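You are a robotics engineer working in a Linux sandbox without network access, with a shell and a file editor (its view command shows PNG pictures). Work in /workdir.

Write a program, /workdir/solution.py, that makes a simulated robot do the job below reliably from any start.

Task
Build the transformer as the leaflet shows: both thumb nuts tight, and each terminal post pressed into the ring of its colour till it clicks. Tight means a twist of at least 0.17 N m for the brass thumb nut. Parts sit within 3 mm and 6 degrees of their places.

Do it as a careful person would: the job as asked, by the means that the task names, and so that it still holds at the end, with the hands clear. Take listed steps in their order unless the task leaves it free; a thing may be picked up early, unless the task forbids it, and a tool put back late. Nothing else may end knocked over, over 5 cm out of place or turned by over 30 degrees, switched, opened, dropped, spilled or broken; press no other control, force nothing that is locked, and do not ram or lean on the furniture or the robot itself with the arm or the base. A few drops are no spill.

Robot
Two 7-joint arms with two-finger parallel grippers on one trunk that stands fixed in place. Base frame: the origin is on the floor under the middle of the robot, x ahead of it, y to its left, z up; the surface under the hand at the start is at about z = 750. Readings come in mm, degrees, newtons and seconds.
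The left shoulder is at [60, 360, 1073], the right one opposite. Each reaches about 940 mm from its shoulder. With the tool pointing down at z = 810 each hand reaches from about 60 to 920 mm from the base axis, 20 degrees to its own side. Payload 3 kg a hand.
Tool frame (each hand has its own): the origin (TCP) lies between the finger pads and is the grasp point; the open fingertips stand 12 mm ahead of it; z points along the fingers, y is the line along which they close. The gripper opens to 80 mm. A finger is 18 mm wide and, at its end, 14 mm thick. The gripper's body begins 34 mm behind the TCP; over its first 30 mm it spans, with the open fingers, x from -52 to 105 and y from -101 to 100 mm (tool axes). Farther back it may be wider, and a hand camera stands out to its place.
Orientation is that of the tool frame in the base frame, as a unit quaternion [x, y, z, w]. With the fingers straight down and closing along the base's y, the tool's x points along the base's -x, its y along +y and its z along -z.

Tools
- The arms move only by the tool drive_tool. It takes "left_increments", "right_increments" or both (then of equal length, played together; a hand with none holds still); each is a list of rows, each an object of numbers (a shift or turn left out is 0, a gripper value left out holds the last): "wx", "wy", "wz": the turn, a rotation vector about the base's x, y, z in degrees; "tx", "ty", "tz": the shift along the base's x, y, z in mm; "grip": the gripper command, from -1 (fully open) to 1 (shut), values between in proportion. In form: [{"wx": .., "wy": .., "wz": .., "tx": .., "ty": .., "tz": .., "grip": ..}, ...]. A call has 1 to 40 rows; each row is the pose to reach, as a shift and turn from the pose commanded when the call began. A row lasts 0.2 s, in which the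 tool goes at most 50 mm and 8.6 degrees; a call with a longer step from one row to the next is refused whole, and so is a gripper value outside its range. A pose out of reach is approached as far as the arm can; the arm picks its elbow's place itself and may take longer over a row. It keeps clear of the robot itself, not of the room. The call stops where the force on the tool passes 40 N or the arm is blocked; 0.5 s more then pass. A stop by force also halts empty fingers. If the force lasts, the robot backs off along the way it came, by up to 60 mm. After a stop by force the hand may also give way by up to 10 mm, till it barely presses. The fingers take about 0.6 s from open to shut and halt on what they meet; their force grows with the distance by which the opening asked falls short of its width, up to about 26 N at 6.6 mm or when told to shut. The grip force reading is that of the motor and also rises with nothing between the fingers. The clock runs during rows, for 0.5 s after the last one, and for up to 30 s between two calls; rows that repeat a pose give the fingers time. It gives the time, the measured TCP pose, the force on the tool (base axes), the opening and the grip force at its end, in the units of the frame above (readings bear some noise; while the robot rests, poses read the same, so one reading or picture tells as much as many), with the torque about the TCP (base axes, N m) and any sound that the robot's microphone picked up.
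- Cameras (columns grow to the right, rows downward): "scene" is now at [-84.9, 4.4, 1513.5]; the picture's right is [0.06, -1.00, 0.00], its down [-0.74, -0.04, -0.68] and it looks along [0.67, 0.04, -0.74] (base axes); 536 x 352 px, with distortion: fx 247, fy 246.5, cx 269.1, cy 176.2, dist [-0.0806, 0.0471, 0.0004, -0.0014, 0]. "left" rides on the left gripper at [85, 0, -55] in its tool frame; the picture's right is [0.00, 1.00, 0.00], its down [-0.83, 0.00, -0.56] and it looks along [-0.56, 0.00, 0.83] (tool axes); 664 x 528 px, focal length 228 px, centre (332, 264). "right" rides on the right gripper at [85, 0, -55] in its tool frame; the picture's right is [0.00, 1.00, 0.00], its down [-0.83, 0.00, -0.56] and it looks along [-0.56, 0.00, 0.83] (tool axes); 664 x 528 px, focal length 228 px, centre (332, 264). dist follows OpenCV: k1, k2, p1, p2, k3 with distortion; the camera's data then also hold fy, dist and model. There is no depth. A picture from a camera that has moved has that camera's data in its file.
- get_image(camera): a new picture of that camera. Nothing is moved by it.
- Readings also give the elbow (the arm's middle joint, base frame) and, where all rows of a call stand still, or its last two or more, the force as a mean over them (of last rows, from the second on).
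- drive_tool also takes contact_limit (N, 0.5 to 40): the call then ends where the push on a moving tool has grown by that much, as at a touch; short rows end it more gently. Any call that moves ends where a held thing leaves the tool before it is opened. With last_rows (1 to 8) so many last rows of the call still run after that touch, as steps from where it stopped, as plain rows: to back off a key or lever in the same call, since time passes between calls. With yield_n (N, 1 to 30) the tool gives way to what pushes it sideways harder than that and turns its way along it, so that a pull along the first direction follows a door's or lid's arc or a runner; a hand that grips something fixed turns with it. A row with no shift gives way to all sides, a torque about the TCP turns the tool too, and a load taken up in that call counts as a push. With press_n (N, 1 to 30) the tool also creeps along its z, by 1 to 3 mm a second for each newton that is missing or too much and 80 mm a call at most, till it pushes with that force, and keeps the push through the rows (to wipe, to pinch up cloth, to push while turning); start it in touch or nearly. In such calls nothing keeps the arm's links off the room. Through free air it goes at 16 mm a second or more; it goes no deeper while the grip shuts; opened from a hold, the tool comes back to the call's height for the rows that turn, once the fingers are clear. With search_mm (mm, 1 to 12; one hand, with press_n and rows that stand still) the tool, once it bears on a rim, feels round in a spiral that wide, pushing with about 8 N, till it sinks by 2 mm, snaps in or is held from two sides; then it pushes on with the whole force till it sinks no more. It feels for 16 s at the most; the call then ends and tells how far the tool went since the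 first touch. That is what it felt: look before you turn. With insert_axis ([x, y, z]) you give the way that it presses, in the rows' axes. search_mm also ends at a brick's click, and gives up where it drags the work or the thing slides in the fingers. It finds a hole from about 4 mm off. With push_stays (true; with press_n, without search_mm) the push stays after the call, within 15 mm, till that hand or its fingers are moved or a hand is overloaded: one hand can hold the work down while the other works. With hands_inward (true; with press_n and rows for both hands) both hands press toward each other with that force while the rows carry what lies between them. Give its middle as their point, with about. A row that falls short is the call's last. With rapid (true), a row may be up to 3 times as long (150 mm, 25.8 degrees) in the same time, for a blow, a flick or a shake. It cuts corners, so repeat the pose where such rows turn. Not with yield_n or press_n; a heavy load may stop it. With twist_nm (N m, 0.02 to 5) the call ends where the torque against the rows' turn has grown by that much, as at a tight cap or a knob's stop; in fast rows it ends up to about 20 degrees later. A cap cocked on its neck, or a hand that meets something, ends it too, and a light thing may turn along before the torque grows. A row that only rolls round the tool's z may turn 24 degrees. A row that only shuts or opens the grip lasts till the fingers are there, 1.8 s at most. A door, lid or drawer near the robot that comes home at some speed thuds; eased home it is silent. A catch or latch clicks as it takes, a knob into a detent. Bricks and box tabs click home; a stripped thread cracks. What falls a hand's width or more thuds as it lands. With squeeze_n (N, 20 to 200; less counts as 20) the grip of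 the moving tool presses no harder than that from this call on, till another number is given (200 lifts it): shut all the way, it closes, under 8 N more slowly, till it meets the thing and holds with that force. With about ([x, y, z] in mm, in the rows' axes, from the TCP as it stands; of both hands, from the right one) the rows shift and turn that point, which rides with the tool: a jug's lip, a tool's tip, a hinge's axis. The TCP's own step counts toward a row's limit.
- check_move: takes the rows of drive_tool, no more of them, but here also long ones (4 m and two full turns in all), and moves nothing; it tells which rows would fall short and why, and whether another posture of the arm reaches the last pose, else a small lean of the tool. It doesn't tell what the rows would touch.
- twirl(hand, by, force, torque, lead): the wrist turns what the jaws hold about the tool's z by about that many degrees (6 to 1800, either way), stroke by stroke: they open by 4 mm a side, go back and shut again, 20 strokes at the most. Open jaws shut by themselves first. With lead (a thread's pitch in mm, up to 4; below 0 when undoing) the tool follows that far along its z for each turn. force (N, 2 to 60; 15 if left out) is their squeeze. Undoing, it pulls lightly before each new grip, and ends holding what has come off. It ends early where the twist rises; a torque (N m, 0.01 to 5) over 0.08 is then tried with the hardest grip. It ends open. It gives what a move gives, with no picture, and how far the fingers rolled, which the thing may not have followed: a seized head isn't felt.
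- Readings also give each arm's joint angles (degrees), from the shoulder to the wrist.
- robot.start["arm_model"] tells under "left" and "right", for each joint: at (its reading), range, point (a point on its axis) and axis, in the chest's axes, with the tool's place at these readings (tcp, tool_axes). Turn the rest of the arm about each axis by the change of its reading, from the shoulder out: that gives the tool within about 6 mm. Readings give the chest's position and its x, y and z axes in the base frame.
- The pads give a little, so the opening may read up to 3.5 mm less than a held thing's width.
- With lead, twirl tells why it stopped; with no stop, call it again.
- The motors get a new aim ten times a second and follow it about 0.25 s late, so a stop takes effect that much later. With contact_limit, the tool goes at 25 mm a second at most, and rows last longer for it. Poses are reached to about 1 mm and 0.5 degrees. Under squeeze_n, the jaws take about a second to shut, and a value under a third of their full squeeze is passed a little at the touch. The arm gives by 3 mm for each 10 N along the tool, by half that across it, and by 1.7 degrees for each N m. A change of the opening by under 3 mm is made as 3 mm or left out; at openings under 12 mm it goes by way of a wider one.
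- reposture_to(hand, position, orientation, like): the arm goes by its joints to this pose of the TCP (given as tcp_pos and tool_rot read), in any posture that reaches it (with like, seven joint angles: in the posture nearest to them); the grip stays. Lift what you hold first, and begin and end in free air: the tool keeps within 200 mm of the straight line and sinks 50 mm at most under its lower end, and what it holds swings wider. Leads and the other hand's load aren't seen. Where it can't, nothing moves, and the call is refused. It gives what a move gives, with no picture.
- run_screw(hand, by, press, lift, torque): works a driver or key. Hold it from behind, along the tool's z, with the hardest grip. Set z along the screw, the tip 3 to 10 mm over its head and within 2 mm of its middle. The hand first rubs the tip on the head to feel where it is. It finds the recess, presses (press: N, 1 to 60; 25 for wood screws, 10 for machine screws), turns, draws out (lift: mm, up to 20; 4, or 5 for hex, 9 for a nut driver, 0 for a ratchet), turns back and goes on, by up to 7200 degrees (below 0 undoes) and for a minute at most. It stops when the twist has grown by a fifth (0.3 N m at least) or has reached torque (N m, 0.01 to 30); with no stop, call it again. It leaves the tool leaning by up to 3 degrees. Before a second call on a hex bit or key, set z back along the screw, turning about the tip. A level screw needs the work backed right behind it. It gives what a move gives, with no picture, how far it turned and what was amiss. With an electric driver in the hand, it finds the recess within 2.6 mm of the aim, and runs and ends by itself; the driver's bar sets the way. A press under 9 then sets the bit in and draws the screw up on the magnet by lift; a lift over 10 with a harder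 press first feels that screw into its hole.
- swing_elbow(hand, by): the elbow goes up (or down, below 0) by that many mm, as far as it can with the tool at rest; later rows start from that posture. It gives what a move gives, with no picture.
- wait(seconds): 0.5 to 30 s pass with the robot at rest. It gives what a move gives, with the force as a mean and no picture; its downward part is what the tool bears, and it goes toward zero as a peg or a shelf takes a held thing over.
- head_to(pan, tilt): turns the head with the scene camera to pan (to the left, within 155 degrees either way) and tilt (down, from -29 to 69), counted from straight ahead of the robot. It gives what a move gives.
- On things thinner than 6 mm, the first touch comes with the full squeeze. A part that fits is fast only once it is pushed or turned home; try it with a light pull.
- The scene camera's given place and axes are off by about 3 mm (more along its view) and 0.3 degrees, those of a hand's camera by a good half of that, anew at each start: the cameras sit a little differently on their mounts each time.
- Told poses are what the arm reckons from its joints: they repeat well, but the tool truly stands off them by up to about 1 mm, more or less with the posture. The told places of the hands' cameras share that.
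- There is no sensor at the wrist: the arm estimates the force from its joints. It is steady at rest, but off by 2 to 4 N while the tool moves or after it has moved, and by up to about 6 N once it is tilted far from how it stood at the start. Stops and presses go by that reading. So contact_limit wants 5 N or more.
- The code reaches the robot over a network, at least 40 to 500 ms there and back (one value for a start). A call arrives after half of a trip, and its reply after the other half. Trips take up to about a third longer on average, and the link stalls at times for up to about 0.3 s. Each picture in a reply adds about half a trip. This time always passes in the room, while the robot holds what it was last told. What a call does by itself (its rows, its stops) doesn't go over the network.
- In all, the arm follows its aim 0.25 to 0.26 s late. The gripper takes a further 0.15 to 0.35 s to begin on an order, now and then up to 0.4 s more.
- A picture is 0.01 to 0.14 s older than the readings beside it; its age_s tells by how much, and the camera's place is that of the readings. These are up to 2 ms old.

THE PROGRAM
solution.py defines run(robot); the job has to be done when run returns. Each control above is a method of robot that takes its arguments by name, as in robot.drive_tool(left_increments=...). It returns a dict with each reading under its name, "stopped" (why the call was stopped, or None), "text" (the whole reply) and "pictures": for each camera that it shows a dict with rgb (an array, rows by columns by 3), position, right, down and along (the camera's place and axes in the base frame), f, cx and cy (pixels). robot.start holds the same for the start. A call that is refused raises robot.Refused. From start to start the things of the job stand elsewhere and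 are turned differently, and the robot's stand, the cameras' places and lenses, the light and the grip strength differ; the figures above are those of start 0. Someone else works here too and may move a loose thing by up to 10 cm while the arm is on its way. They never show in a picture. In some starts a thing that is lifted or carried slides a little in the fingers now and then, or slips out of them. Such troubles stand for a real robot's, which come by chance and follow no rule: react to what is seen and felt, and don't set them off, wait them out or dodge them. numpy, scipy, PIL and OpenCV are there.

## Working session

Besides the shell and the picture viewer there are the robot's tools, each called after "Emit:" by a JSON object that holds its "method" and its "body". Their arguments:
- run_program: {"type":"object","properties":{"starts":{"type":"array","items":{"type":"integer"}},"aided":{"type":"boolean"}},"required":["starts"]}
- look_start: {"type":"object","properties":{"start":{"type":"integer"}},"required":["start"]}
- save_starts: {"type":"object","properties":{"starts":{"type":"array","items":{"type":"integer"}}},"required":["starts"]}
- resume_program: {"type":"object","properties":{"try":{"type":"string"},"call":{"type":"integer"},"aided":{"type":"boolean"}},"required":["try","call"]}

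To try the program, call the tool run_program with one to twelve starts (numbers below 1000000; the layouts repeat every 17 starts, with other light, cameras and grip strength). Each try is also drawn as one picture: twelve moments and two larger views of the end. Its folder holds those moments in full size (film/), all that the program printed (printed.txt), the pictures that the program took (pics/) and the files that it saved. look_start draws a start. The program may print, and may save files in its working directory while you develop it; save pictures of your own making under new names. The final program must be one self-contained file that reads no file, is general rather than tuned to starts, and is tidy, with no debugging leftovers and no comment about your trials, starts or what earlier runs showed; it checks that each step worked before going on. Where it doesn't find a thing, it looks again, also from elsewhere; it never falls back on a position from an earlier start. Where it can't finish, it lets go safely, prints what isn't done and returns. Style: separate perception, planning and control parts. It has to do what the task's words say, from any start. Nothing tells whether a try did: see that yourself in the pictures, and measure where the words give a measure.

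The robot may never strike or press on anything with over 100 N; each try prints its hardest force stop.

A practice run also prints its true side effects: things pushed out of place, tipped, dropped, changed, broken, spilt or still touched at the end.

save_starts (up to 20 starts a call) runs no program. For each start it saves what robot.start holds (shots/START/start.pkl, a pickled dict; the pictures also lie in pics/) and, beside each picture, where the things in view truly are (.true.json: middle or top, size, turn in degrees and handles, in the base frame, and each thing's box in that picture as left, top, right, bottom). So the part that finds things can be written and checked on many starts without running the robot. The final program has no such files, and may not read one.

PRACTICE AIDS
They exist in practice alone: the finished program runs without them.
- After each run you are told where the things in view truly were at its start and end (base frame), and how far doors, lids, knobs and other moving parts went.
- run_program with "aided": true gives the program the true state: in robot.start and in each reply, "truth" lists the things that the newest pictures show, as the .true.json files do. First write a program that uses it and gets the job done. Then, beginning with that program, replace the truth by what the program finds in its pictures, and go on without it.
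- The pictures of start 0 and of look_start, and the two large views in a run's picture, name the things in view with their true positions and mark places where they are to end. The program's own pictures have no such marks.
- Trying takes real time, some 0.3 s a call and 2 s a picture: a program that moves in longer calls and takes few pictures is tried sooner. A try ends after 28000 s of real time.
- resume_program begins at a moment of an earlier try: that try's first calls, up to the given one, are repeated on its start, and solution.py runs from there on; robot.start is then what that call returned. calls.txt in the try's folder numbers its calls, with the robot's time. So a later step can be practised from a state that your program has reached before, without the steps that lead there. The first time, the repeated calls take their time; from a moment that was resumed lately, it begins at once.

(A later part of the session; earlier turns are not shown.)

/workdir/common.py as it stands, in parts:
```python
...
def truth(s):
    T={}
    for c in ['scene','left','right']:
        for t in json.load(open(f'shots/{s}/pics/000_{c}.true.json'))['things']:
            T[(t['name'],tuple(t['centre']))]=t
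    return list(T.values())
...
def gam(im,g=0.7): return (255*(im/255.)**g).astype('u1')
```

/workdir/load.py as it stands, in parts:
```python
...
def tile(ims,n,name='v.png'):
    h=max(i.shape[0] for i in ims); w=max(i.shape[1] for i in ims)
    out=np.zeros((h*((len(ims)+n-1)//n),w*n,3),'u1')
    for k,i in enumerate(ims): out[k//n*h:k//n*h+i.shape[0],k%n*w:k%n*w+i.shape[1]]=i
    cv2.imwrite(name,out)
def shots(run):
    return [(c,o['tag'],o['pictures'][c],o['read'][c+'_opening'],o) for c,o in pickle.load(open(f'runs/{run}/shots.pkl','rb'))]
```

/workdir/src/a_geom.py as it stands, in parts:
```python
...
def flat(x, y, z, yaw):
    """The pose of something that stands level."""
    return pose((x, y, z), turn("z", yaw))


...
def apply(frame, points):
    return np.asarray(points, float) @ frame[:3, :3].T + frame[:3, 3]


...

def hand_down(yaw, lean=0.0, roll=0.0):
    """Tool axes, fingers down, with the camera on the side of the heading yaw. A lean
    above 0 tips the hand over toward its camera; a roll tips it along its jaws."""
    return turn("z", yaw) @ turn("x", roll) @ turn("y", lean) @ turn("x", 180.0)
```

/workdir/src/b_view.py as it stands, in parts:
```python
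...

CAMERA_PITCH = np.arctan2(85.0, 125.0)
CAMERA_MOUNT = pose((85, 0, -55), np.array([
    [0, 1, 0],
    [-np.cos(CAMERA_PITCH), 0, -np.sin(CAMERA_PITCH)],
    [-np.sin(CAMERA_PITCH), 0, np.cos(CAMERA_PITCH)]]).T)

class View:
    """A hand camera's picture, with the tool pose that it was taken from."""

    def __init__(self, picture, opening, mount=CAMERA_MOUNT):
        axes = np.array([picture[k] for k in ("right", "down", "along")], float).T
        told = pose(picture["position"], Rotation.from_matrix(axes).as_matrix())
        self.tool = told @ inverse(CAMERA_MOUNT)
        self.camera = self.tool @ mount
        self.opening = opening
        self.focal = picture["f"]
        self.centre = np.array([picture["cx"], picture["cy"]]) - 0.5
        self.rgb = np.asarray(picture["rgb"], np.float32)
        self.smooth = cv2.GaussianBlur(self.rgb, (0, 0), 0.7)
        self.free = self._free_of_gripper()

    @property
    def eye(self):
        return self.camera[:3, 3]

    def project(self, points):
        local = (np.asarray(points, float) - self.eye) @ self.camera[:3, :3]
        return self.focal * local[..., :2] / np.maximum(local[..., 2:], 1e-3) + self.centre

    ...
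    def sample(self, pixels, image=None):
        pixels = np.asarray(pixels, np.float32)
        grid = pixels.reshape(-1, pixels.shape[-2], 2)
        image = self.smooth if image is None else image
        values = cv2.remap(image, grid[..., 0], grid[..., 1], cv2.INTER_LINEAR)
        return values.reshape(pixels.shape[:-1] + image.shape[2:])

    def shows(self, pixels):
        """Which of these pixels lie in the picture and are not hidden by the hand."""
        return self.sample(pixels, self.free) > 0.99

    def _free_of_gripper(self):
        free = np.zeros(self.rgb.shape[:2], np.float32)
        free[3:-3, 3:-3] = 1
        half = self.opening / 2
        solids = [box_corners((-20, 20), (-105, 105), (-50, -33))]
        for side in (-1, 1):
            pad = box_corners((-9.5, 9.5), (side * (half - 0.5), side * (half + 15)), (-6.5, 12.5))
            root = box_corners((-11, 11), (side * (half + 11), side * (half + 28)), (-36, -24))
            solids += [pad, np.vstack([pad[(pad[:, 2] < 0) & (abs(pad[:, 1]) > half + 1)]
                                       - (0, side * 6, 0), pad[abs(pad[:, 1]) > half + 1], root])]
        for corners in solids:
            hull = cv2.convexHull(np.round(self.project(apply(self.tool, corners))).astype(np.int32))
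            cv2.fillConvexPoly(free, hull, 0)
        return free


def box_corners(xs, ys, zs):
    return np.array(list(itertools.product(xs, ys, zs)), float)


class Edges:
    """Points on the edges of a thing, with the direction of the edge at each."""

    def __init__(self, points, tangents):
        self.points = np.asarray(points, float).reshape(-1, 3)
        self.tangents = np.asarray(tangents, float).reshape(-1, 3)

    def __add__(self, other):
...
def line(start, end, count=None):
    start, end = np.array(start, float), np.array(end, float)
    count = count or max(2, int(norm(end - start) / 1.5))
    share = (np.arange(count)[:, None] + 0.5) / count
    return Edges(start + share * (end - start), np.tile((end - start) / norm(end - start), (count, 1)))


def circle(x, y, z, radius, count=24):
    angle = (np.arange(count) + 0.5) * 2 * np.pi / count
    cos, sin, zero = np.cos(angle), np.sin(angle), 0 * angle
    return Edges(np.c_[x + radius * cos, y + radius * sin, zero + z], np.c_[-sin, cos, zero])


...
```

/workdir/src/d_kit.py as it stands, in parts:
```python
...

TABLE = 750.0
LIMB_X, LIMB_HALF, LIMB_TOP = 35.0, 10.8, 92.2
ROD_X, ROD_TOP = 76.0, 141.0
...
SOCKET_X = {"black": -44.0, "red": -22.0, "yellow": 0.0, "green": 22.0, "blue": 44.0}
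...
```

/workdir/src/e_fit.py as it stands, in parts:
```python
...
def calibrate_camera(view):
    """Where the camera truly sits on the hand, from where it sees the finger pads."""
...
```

View /workdir/v.png

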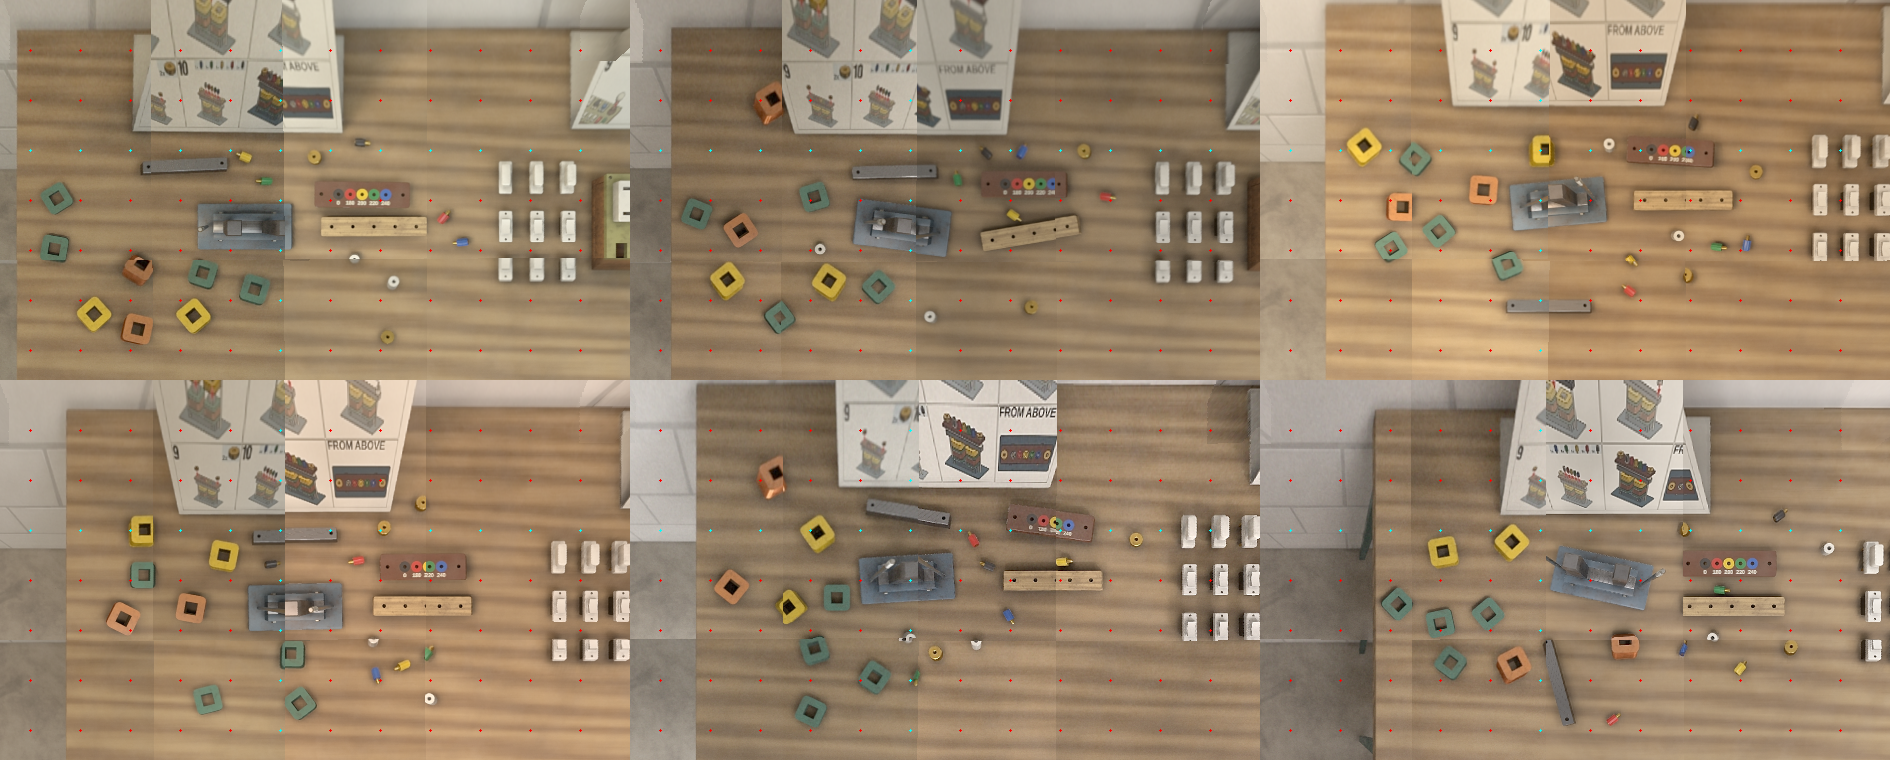

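```bash
cd /workdir && cat > t7.py <<'E'
from load import *
from common import truth
def survey(run,tags=('survey',)):
    S=shots(run); out=[]
    for h in('left','right'):
        m=calibrate_camera([View(p,op) for c,tag,p,op,o in S if c==h and tag=='fing'][0])[0]
        out+=[View(p,op,m) for c,tag,p,op,o in S if c==h and tag in tags]
    return out
def startviews(s):
    st=pickle.load(open(f'shots/{s}/start.pkl','rb')); out=[]
    for h in('left','right'):
        p=st['pictures'][h]; op=st[h+'_opening']; m,sup=calibrate_camera(View(p,op)); out.append(View(p,op,m))
    return out
def tint(v):
    X,Y=np.meshgrid(np.arange(380,850,6.),np.arange(-450,400,6.)); P=np.stack([X,Y,0*X+750],-1)
    px=v.project(P); ok=v.shows(px); L=np.log(v.smooth+4); L=L-np.median(v.sample(px,L)[ok],0)
    return np.stack([L[...,0]-L[...,1],L[...,2]-L[...,1],L.mean(2)],-1).astype('f4'),px[ok]
NAMES={'green spacer':'spacer','bare copper coil':'copper coil','taped coil':'taped coil','core yoke':'yoke','porcelain sleeve':'sleeve','brass thumb nut':'nut','terminal board':'board','transformer core':'core'}
if __name__=='__main__':
    D={}
    for s in range(17):
        V=startviews(s)+(survey(f'005_start{s}') if s in(0,2,5,9,10,11) else [])
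        for v in V:
            F,px=tint(v); D.setdefault('wood',[]).append(v.sample(px[None,::20],F)[0])
            for t in truth(s):
                k=NAMES.get(t['name'],t['name']); T=flat(*t['centre'][:2],t['foot_top_z'][1],t['yaw'])
                if k in('spacer','copper coil','taped coil'): P=circle(0,0,0,19).points
                elif k=='yoke': P=line((-60,0,0),(60,0,0),24).points
                elif k=='sleeve': P=circle(0,0,0,6.6).points
                elif k=='nut': P=circle(0,0,0,7.5).points
                elif k=='board': P=line((-60,17,0),(60,17,0),24).points
                elif k=='core': P=np.vstack([line((-80,y,-135),(80,y,-135),12).points for y in(-38,38)])
                else: P=circle(0,0,-2,2).points
                P=apply(T,P); px=v.project(P)
                if v.shows(px).all() and norm(P[0,:2]-v.eye[:2])<0.7*(v.eye[2]-750): 
                    D.setdefault(k,[]).append(v.sample(px[None],F)[0])
                    if k=='board':
                        for c,x in SOCKET_X.items(): D.setdefault(c,[]).append(v.sample(v.project(apply(T,circle(x,0,0,7).points))[None],F)[0])
    for k,d in D.items():
        m=np.array([np.median(x,0) for x in d]); a=np.vstack(d)
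        print(f'{k:22s}',len(d),np.median(m,0),'lo',m.min(0),'hi',m.max(0),'px',np.percentile(a,10,0),np.percentile(a,90,0))
E
python3 t7.py
```

```text
wood                   82 [-0.   -0.01 -0.01] lo [-0.01 -0.04 -0.04] hi [0.02 0.02 0.03] px [-0.17 -0.06 -0.35] [0.03 0.2  0.19]
core                   18 [-0.29  0.36 -0.21] lo [-0.32  0.33 -0.36] hi [-0.24  0.4  -0.04] px [-0.35  0.22 -0.56] [-0.14  0.41  0.02]
spacer                 83 [-0.52  0.12 -0.09] lo [-0.56  0.07 -0.19] hi [-0.48  0.16  0.01] px [-0.56  0.1  -0.17] [-0.48  0.14 -0.03]
copper coil            33 [ 0.27 -0.22  0.12] lo [ 0.18 -0.26 -0.02] hi [ 0.31 -0.04  0.31] px [ 0.23 -0.26  0.04] [ 0.3  -0.14  0.23]
taped coil             36 [-0.01 -0.89  0.2 ] lo [-0.07 -1.01  0.12] hi [ 0.03 -0.39  0.44] px [-0.02 -0.98  0.14] [ 0.02 -0.74  0.3 ]
sleeve                 41 [-0.19  0.24  0.73] lo [-0.27  0.2   0.56] hi [-0.16  0.27  0.87] px [-0.21  0.23  0.64] [-0.17  0.26  0.82]
board                  13 [ 0.15  0.07 -0.36] lo [ 0.13  0.04 -0.45] hi [ 0.19  0.1  -0.2 ] px [ 0.12  0.03 -0.44] [ 0.19  0.1  -0.25]
black                  13 [-0.09  0.19 -0.5 ] lo [-0.13  0.15 -0.62] hi [-0.05  0.22 -0.35] px [-0.12  0.16 -0.57] [-0.02  0.22 -0.42]
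red                    13 [ 0.77  0.15 -0.17] lo [ 0.68  0.13 -0.25] hi [ 0.89  0.17 -0.04] px [ 0.65  0.11 -0.23] [ 0.89  0.17 -0.09]
yellow                 13 [-0.02 -0.8   0.27] lo [-0.06 -1.02  0.21] hi [-0.   -0.6   0.37] px [-0.04 -0.99  0.2 ] [-0.   -0.57  0.33]
green                  13 [-0.72 -0.21 -0.16] lo [-0.86 -0.27 -0.24] hi [-0.64 -0.16 -0.04] px [-0.86 -0.26 -0.23] [-0.59 -0.14 -0.07]
blue                   13 [-0.47  0.81 -0.01] lo [-0.57  0.77 -0.09] hi [-0.41  0.86  0.11] px [-0.57  0.75 -0.06] [-0.37  0.86  0.1 ]
nut                    31 [ 0.03 -0.5  -0.  ] lo [-0.05 -0.55 -0.17] hi [ 0.06 -0.4   0.52] px [ 0.01 -0.53 -0.12] [ 0.05 -0.43  0.24]
green terminal post    20 [-0.83 -0.21 -0.18] lo [-0.97 -0.31 -0.32] hi [-0.63 -0.08  0.04] px [-0.95 -0.29 -0.29] [-0.68 -0.11  0.  ]
yoke                   9 [-0.16  0.26 -0.01] lo [-0.21  0.24 -0.22] hi [-0.15  0.3   0.69] px [-0.2   0.24 -0.19] [-0.15  0.29  0.51]
```

```bash
cd /workdir && cat > t8.py <<'E'
from t7 import *
PRO={'wood':(0,0,0),'rack':(-0.04,-0.08,0.3),'slate':(-0.30,0.37,-0.25),'moss':(-0.5,0.12,-0.15),'copper':(0.27,-0.2,0.05),'yellow':(0,-0.85,0.1),'white':(-0.19,0.24,0.65),'brown':(0.15,0.07,-0.4),
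'black':(-0.12,0.2,-0.7),'red':(0.7,0.13,-0.2),'green':(-0.75,-0.2,-0.2),'blue':(-0.45,0.75,-0.05),'brass':(0.03,-0.46,0),'steel':(-0.17,0.26,-0.05)}
COL=np.array([(110,140,170),(150,220,240),(200,150,100),(120,160,60),(0,120,255),(0,255,255),(255,255,255),(60,30,120),(0,0,0),(0,0,255),(0,255,0),(255,0,0),(255,0,255),(128,128,128)],'u1')
ims=[]
for s,ks in((0,(3,7)),(11,(3,5)),(5,(1,6))):
    V=survey(f'005_start{s}')
    for v in V:
        F,px=tint(v); L=np.log(v.smooth+4); m=np.median(v.sample(px[None],L)[0],0); print(np.array([m[0]-m[1],m[2]-m[1],m.mean()]),end=' ')
    print()
    for k in ks:
        v=V[k]; F,_=tint(v); d=(((F[:,:,None]-np.array(list(PRO.values()),'f4'))*np.array([1,1,0.3],'f4'))**2).sum(-1)
        ims.append(np.vstack([gam(v.rgb[:400,:,::-1])[::-1,::-1],COL[d.argmin(-1)][:400][::-1,::-1]]))
tile(ims,3)
E
python3 t8.py
```

```text
[ 0.24 -0.37  4.42] [ 0.24 -0.38  4.42] [ 0.22 -0.35  4.38] [ 0.23 -0.34  4.38] [ 0.22 -0.36  4.67] [ 0.22 -0.35  4.61] [ 0.2  -0.35  4.66] [ 0.22 -0.36  4.64] 
[ 0.22 -0.27  4.54] [ 0.24 -0.29  4.52] [ 0.22 -0.27  4.5 ] [ 0.22 -0.31  4.51] [ 0.24 -0.3   4.59] [ 0.23 -0.29  4.62] [ 0.22 -0.28  4.61] [ 0.22 -0.26  4.53] 
[ 0.28 -0.41  4.72] [ 0.28 -0.41  4.8 ] [ 0.26 -0.41  4.62] [ 0.27 -0.43  4.7 ] [ 0.33 -0.44  4.6 ] [ 0.32 -0.45  4.62] [ 0.32 -0.45  4.56] [ 0.33 -0.46  4.55] 
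```

View /workdir/v.png

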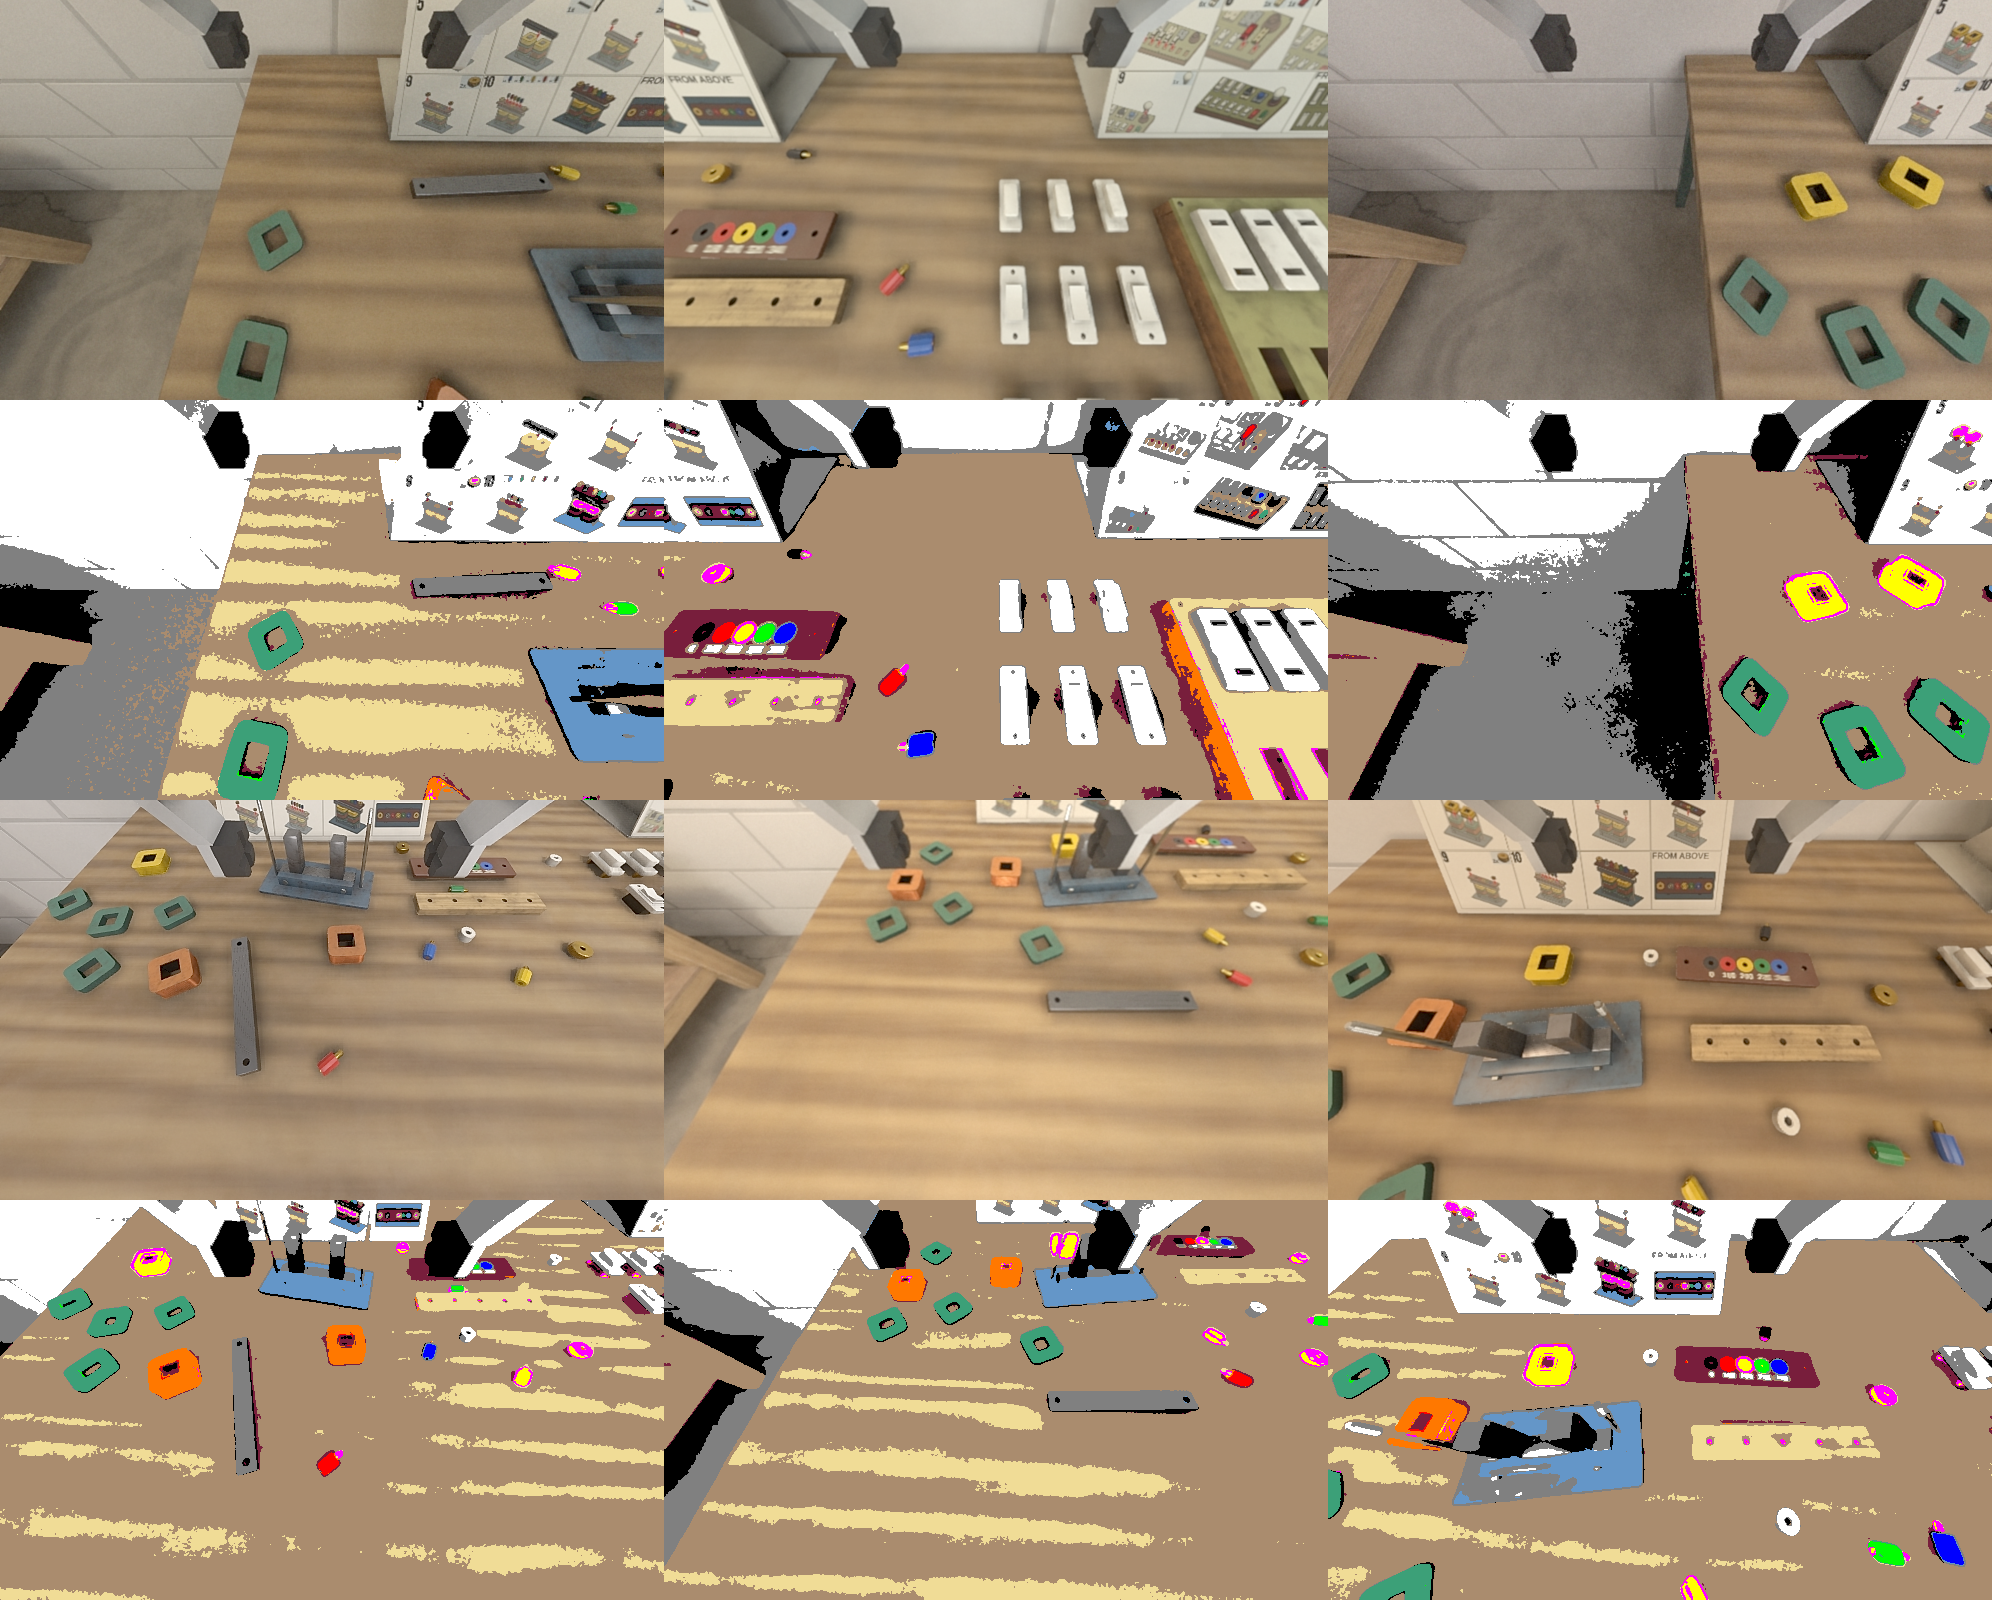

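```bash
cd /workdir && python3 - <<'E'
s=open('src/b_view.py').read()
s=s.replace('''class View:
    """A hand camera's picture, with the tool pose that it was taken from."""

    def __init__(self, picture, opening, mount=CAMERA_MOUNT):
''','''# Log red/green, log blue/green and log brightness, each less that of the bench's wood.
TINTS = {
    "wood": (0, 0, -0.05), "pale": (-0.04, -0.06, 0.3), "brown": (0.15, 0.07, -0.4), "slate": (-0.3, 0.37, -0.25),
    "moss": (-0.5, 0.12, -0.15), "copper": (0.27, -0.2, 0.05), "brass": (0.03, -0.46, 0), "steel": (-0.17, 0.26, -0.05),
    "white": (-0.19, 0.24, 0.65), "black": (-0.12, 0.2, -0.7), "red": (0.7, 0.13, -0.2), "yellow": (0, -0.85, 0.1),
    "green": (-0.75, -0.2, -0.2), "blue": (-0.45, 0.75, -0.05)}
TINT_WEIGHTS = np.array([1, 1, 0.3], np.float32)


class View:
    """A hand camera's picture, with the tool pose that it was taken from."""

    def __init__(self, picture, opening, mount=CAMERA_MOUNT, wood=None):
''')
s=s.replace('''        self.free = self._free_of_gripper()
''','''        self.free = self._free_of_gripper()
        logs = np.log(self.smooth + 4)
        tint = np.dstack([logs[..., 0] - logs[..., 1], logs[..., 2] - logs[..., 1], logs.mean(axis=2)])
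        self.wood = self._tint_of_wood(tint, wood)
        known = np.array(list(TINTS.values()), np.float32) * TINT_WEIGHTS
        self.labels = np.argmax(((tint - self.wood) * TINT_WEIGHTS) @ known.T - np.sum(known ** 2, axis=1) / 2, axis=2)
''')
s=s.replace('''    def _free_of_gripper(self):''','''    def coloured(self, colours):
        """An image that is 1 where the picture has one of these colours, else 0."""
        return np.array([name in colours for name in TINTS], np.float32)[self.labels]

    def _tint_of_wood(self, tint, expected):
        if expected is None:
            pixels = self.project(level_grid(np.arange(400.0, 800, 5), np.arange(-400.0, 350, 5), TABLE))
            return np.median(self.sample(pixels, tint)[self.shows(pixels)], axis=0)
        some = tint[::4, ::4].reshape(-1, 3)
        alike = some[norm((some - expected) * (1, 1, 0.1), axis=1) < 0.07]
        return np.median(alike, axis=0) if len(alike) > 2000 else expected

    def _free_of_gripper(self):''')
s=s.replace('''def box_corners(xs, ys, zs):
    return np.array(list(itertools.product(xs, ys, zs)), float)


''','')
s=s.replace('''            hull = cv2.convexHull(np.round(self.project(apply(self.tool, corners))).astype(np.int32))
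            cv2.fillConvexPoly(free, hull, 0)
        return free
''','''            fill_hull(free, self.project(apply(self.tool, corners)), 0)
        return free


def fill_hull(image, pixels, value):
    hull = cv2.convexHull(np.round(8 * np.clip(pixels, -4000, 4000)).astype(np.int32))
    cv2.fillConvexPoly(image, hull, value, shift=3)
''')
s=s.replace('CAMERA_PITCH = ','TABLE = 750.0\nCAMERA_PITCH = ',1)
s=s.replace('.T)\n\n\n# Log','.T)\n\n# Log')
open('src/b_view.py','w').write(s)
s=open('src/a_geom.py').read()
s=s.replace('''def hand_down(''','''def box_corners(xs, ys, zs):
    return np.array(list(itertools.product(xs, ys, zs)), float)


def level_grid(xs, ys, z):
    """Points of a level plane: x by column, y by row."""
    x, y = np.meshgrid(xs, ys)
    return np.dstack([x, y, np.full(x.shape, z)])


def hand_down(''')
open('src/a_geom.py','w').write(s)
s=open('src/d_kit.py').read().replace('TABLE = 750.0\n','')
open('src/d_kit.py','w').write(s)
E
cat > t9.py <<'E'
from t7 import *
from common import plane
S=shots('003_start0') if 0 else None
V=survey('005_start0',('survey','core'))+survey('005_start11',('survey',))
def ortho(v,c,hx,hy,z,res=.25):
    P=level_grid(np.arange(c[0]+hx,c[0]-hx,-res),np.arange(c[1]+hy,c[1]-hy,-res),z).transpose(1,0,2)
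    im=gam(v.sample(v.project(P),v.rgb)[...,::-1]).copy()
    for i in range(0,im.shape[0],40):
        for j in range(0,im.shape[1],40): cv2.circle(im,(j,i),1,(0,0,255),-1)
    return im
def nearest(V,c): return sorted(V,key=lambda v:norm(v.eye-np.r_[c,750]))
A=survey('005_start11'); 
ims=[ortho(v,(680,-380),80,120,z) for v,z in zip(nearest(A,(650,-380))[:1]*2,(764,770))]
tile(ims,2)
E
python3 t9.py; cat t4.py | head -20; ls runs/003_start0/pics | head -40
```

```text
from t2 import *
X0={'left':np.array([1.6,-1.5,1.05,.05,.05,.04]),'right':np.array([-1.72,-.73,5.4,0,0,-.1])}
S=pickle.load(open('runs/003_start0/shots.pkl','rb'))
V=[View(o['pictures'][c],80,mount_of(X0[c])) for c,o in S]
def pl(v,o,a,b,ra,rb,res=.1,grid=5):
    A,B=np.meshgrid(np.arange(*ra,res),np.arange(*rb,res))
    uv=v.project(np.array(o)+A[...,None]*np.array(a)+B[...,None]*np.array(b)).astype('f4')
    im=gam(cv2.remap(v.rgb[:,:,::-1].copy(),uv[...,0],uv[...,1],cv2.INTER_CUBIC))
    for x in range(int(np.ceil(ra[0]/grid)*grid),int(ra[1]),grid):
        for y in range(int(np.ceil(rb[0]/grid)*grid),int(rb[1]),grid):
            cv2.circle(im,(int(round((x-ra[0])/res)),int(round((y-rb[0])/res))),1,(0,0,255) if x and y else (255,255,0),-1)
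    return im
if __name__=='__main__':
  def top(i,x,y,z,yaw,r=32): return pl(V[i],[x,y,z],direction(yaw),direction(yaw-90),(-r,r),(-r,r),r/240)
  def side(i,x,y,z,r=24):
    d=np.array([x,y,0])-V[i].eye*[1,1,0]; return pl(V[i],[x,y,z],direction(heading(d)-90),[0,0,-1],(-r,r),(-r,r),r/240)
  b=V[12].on_level([664-1-452,528-1-238],757.5); print(b)
  tile([top(16,465,172,770,-140),top(17,440,293,774,-12),top(9,519,54,760,163),top(11,585,-148,764,-90,16),
   top(14,425,-211,764,-90,16),side(15,425,-211,757,16),top(12,*b,-90,24),top(10,708,-162+60,770,-91),],4)
000_left.json
000_left.png
000_right.json
000_right.png
000_scene.json
000_scene.png
003_right.json
003_right.png
005_right.json
005_right.png
008_right.json
008_right.png
010_right.json
010_right.png
012_right.json
012_right.png
015_right.json
015_right.png
017_right.json
017_right.png
021_right.json
021_right.png
023_right.json
023_right.png
025_right.json
025_right.png
031_right.json
031_right.png
033_right.json
033_right.png
035_right.json
035_right.png
038_right.json
038_right.png
040_right.json
040_right.png
043_right.json
043_right.png
045_left.json
045_left.png
```

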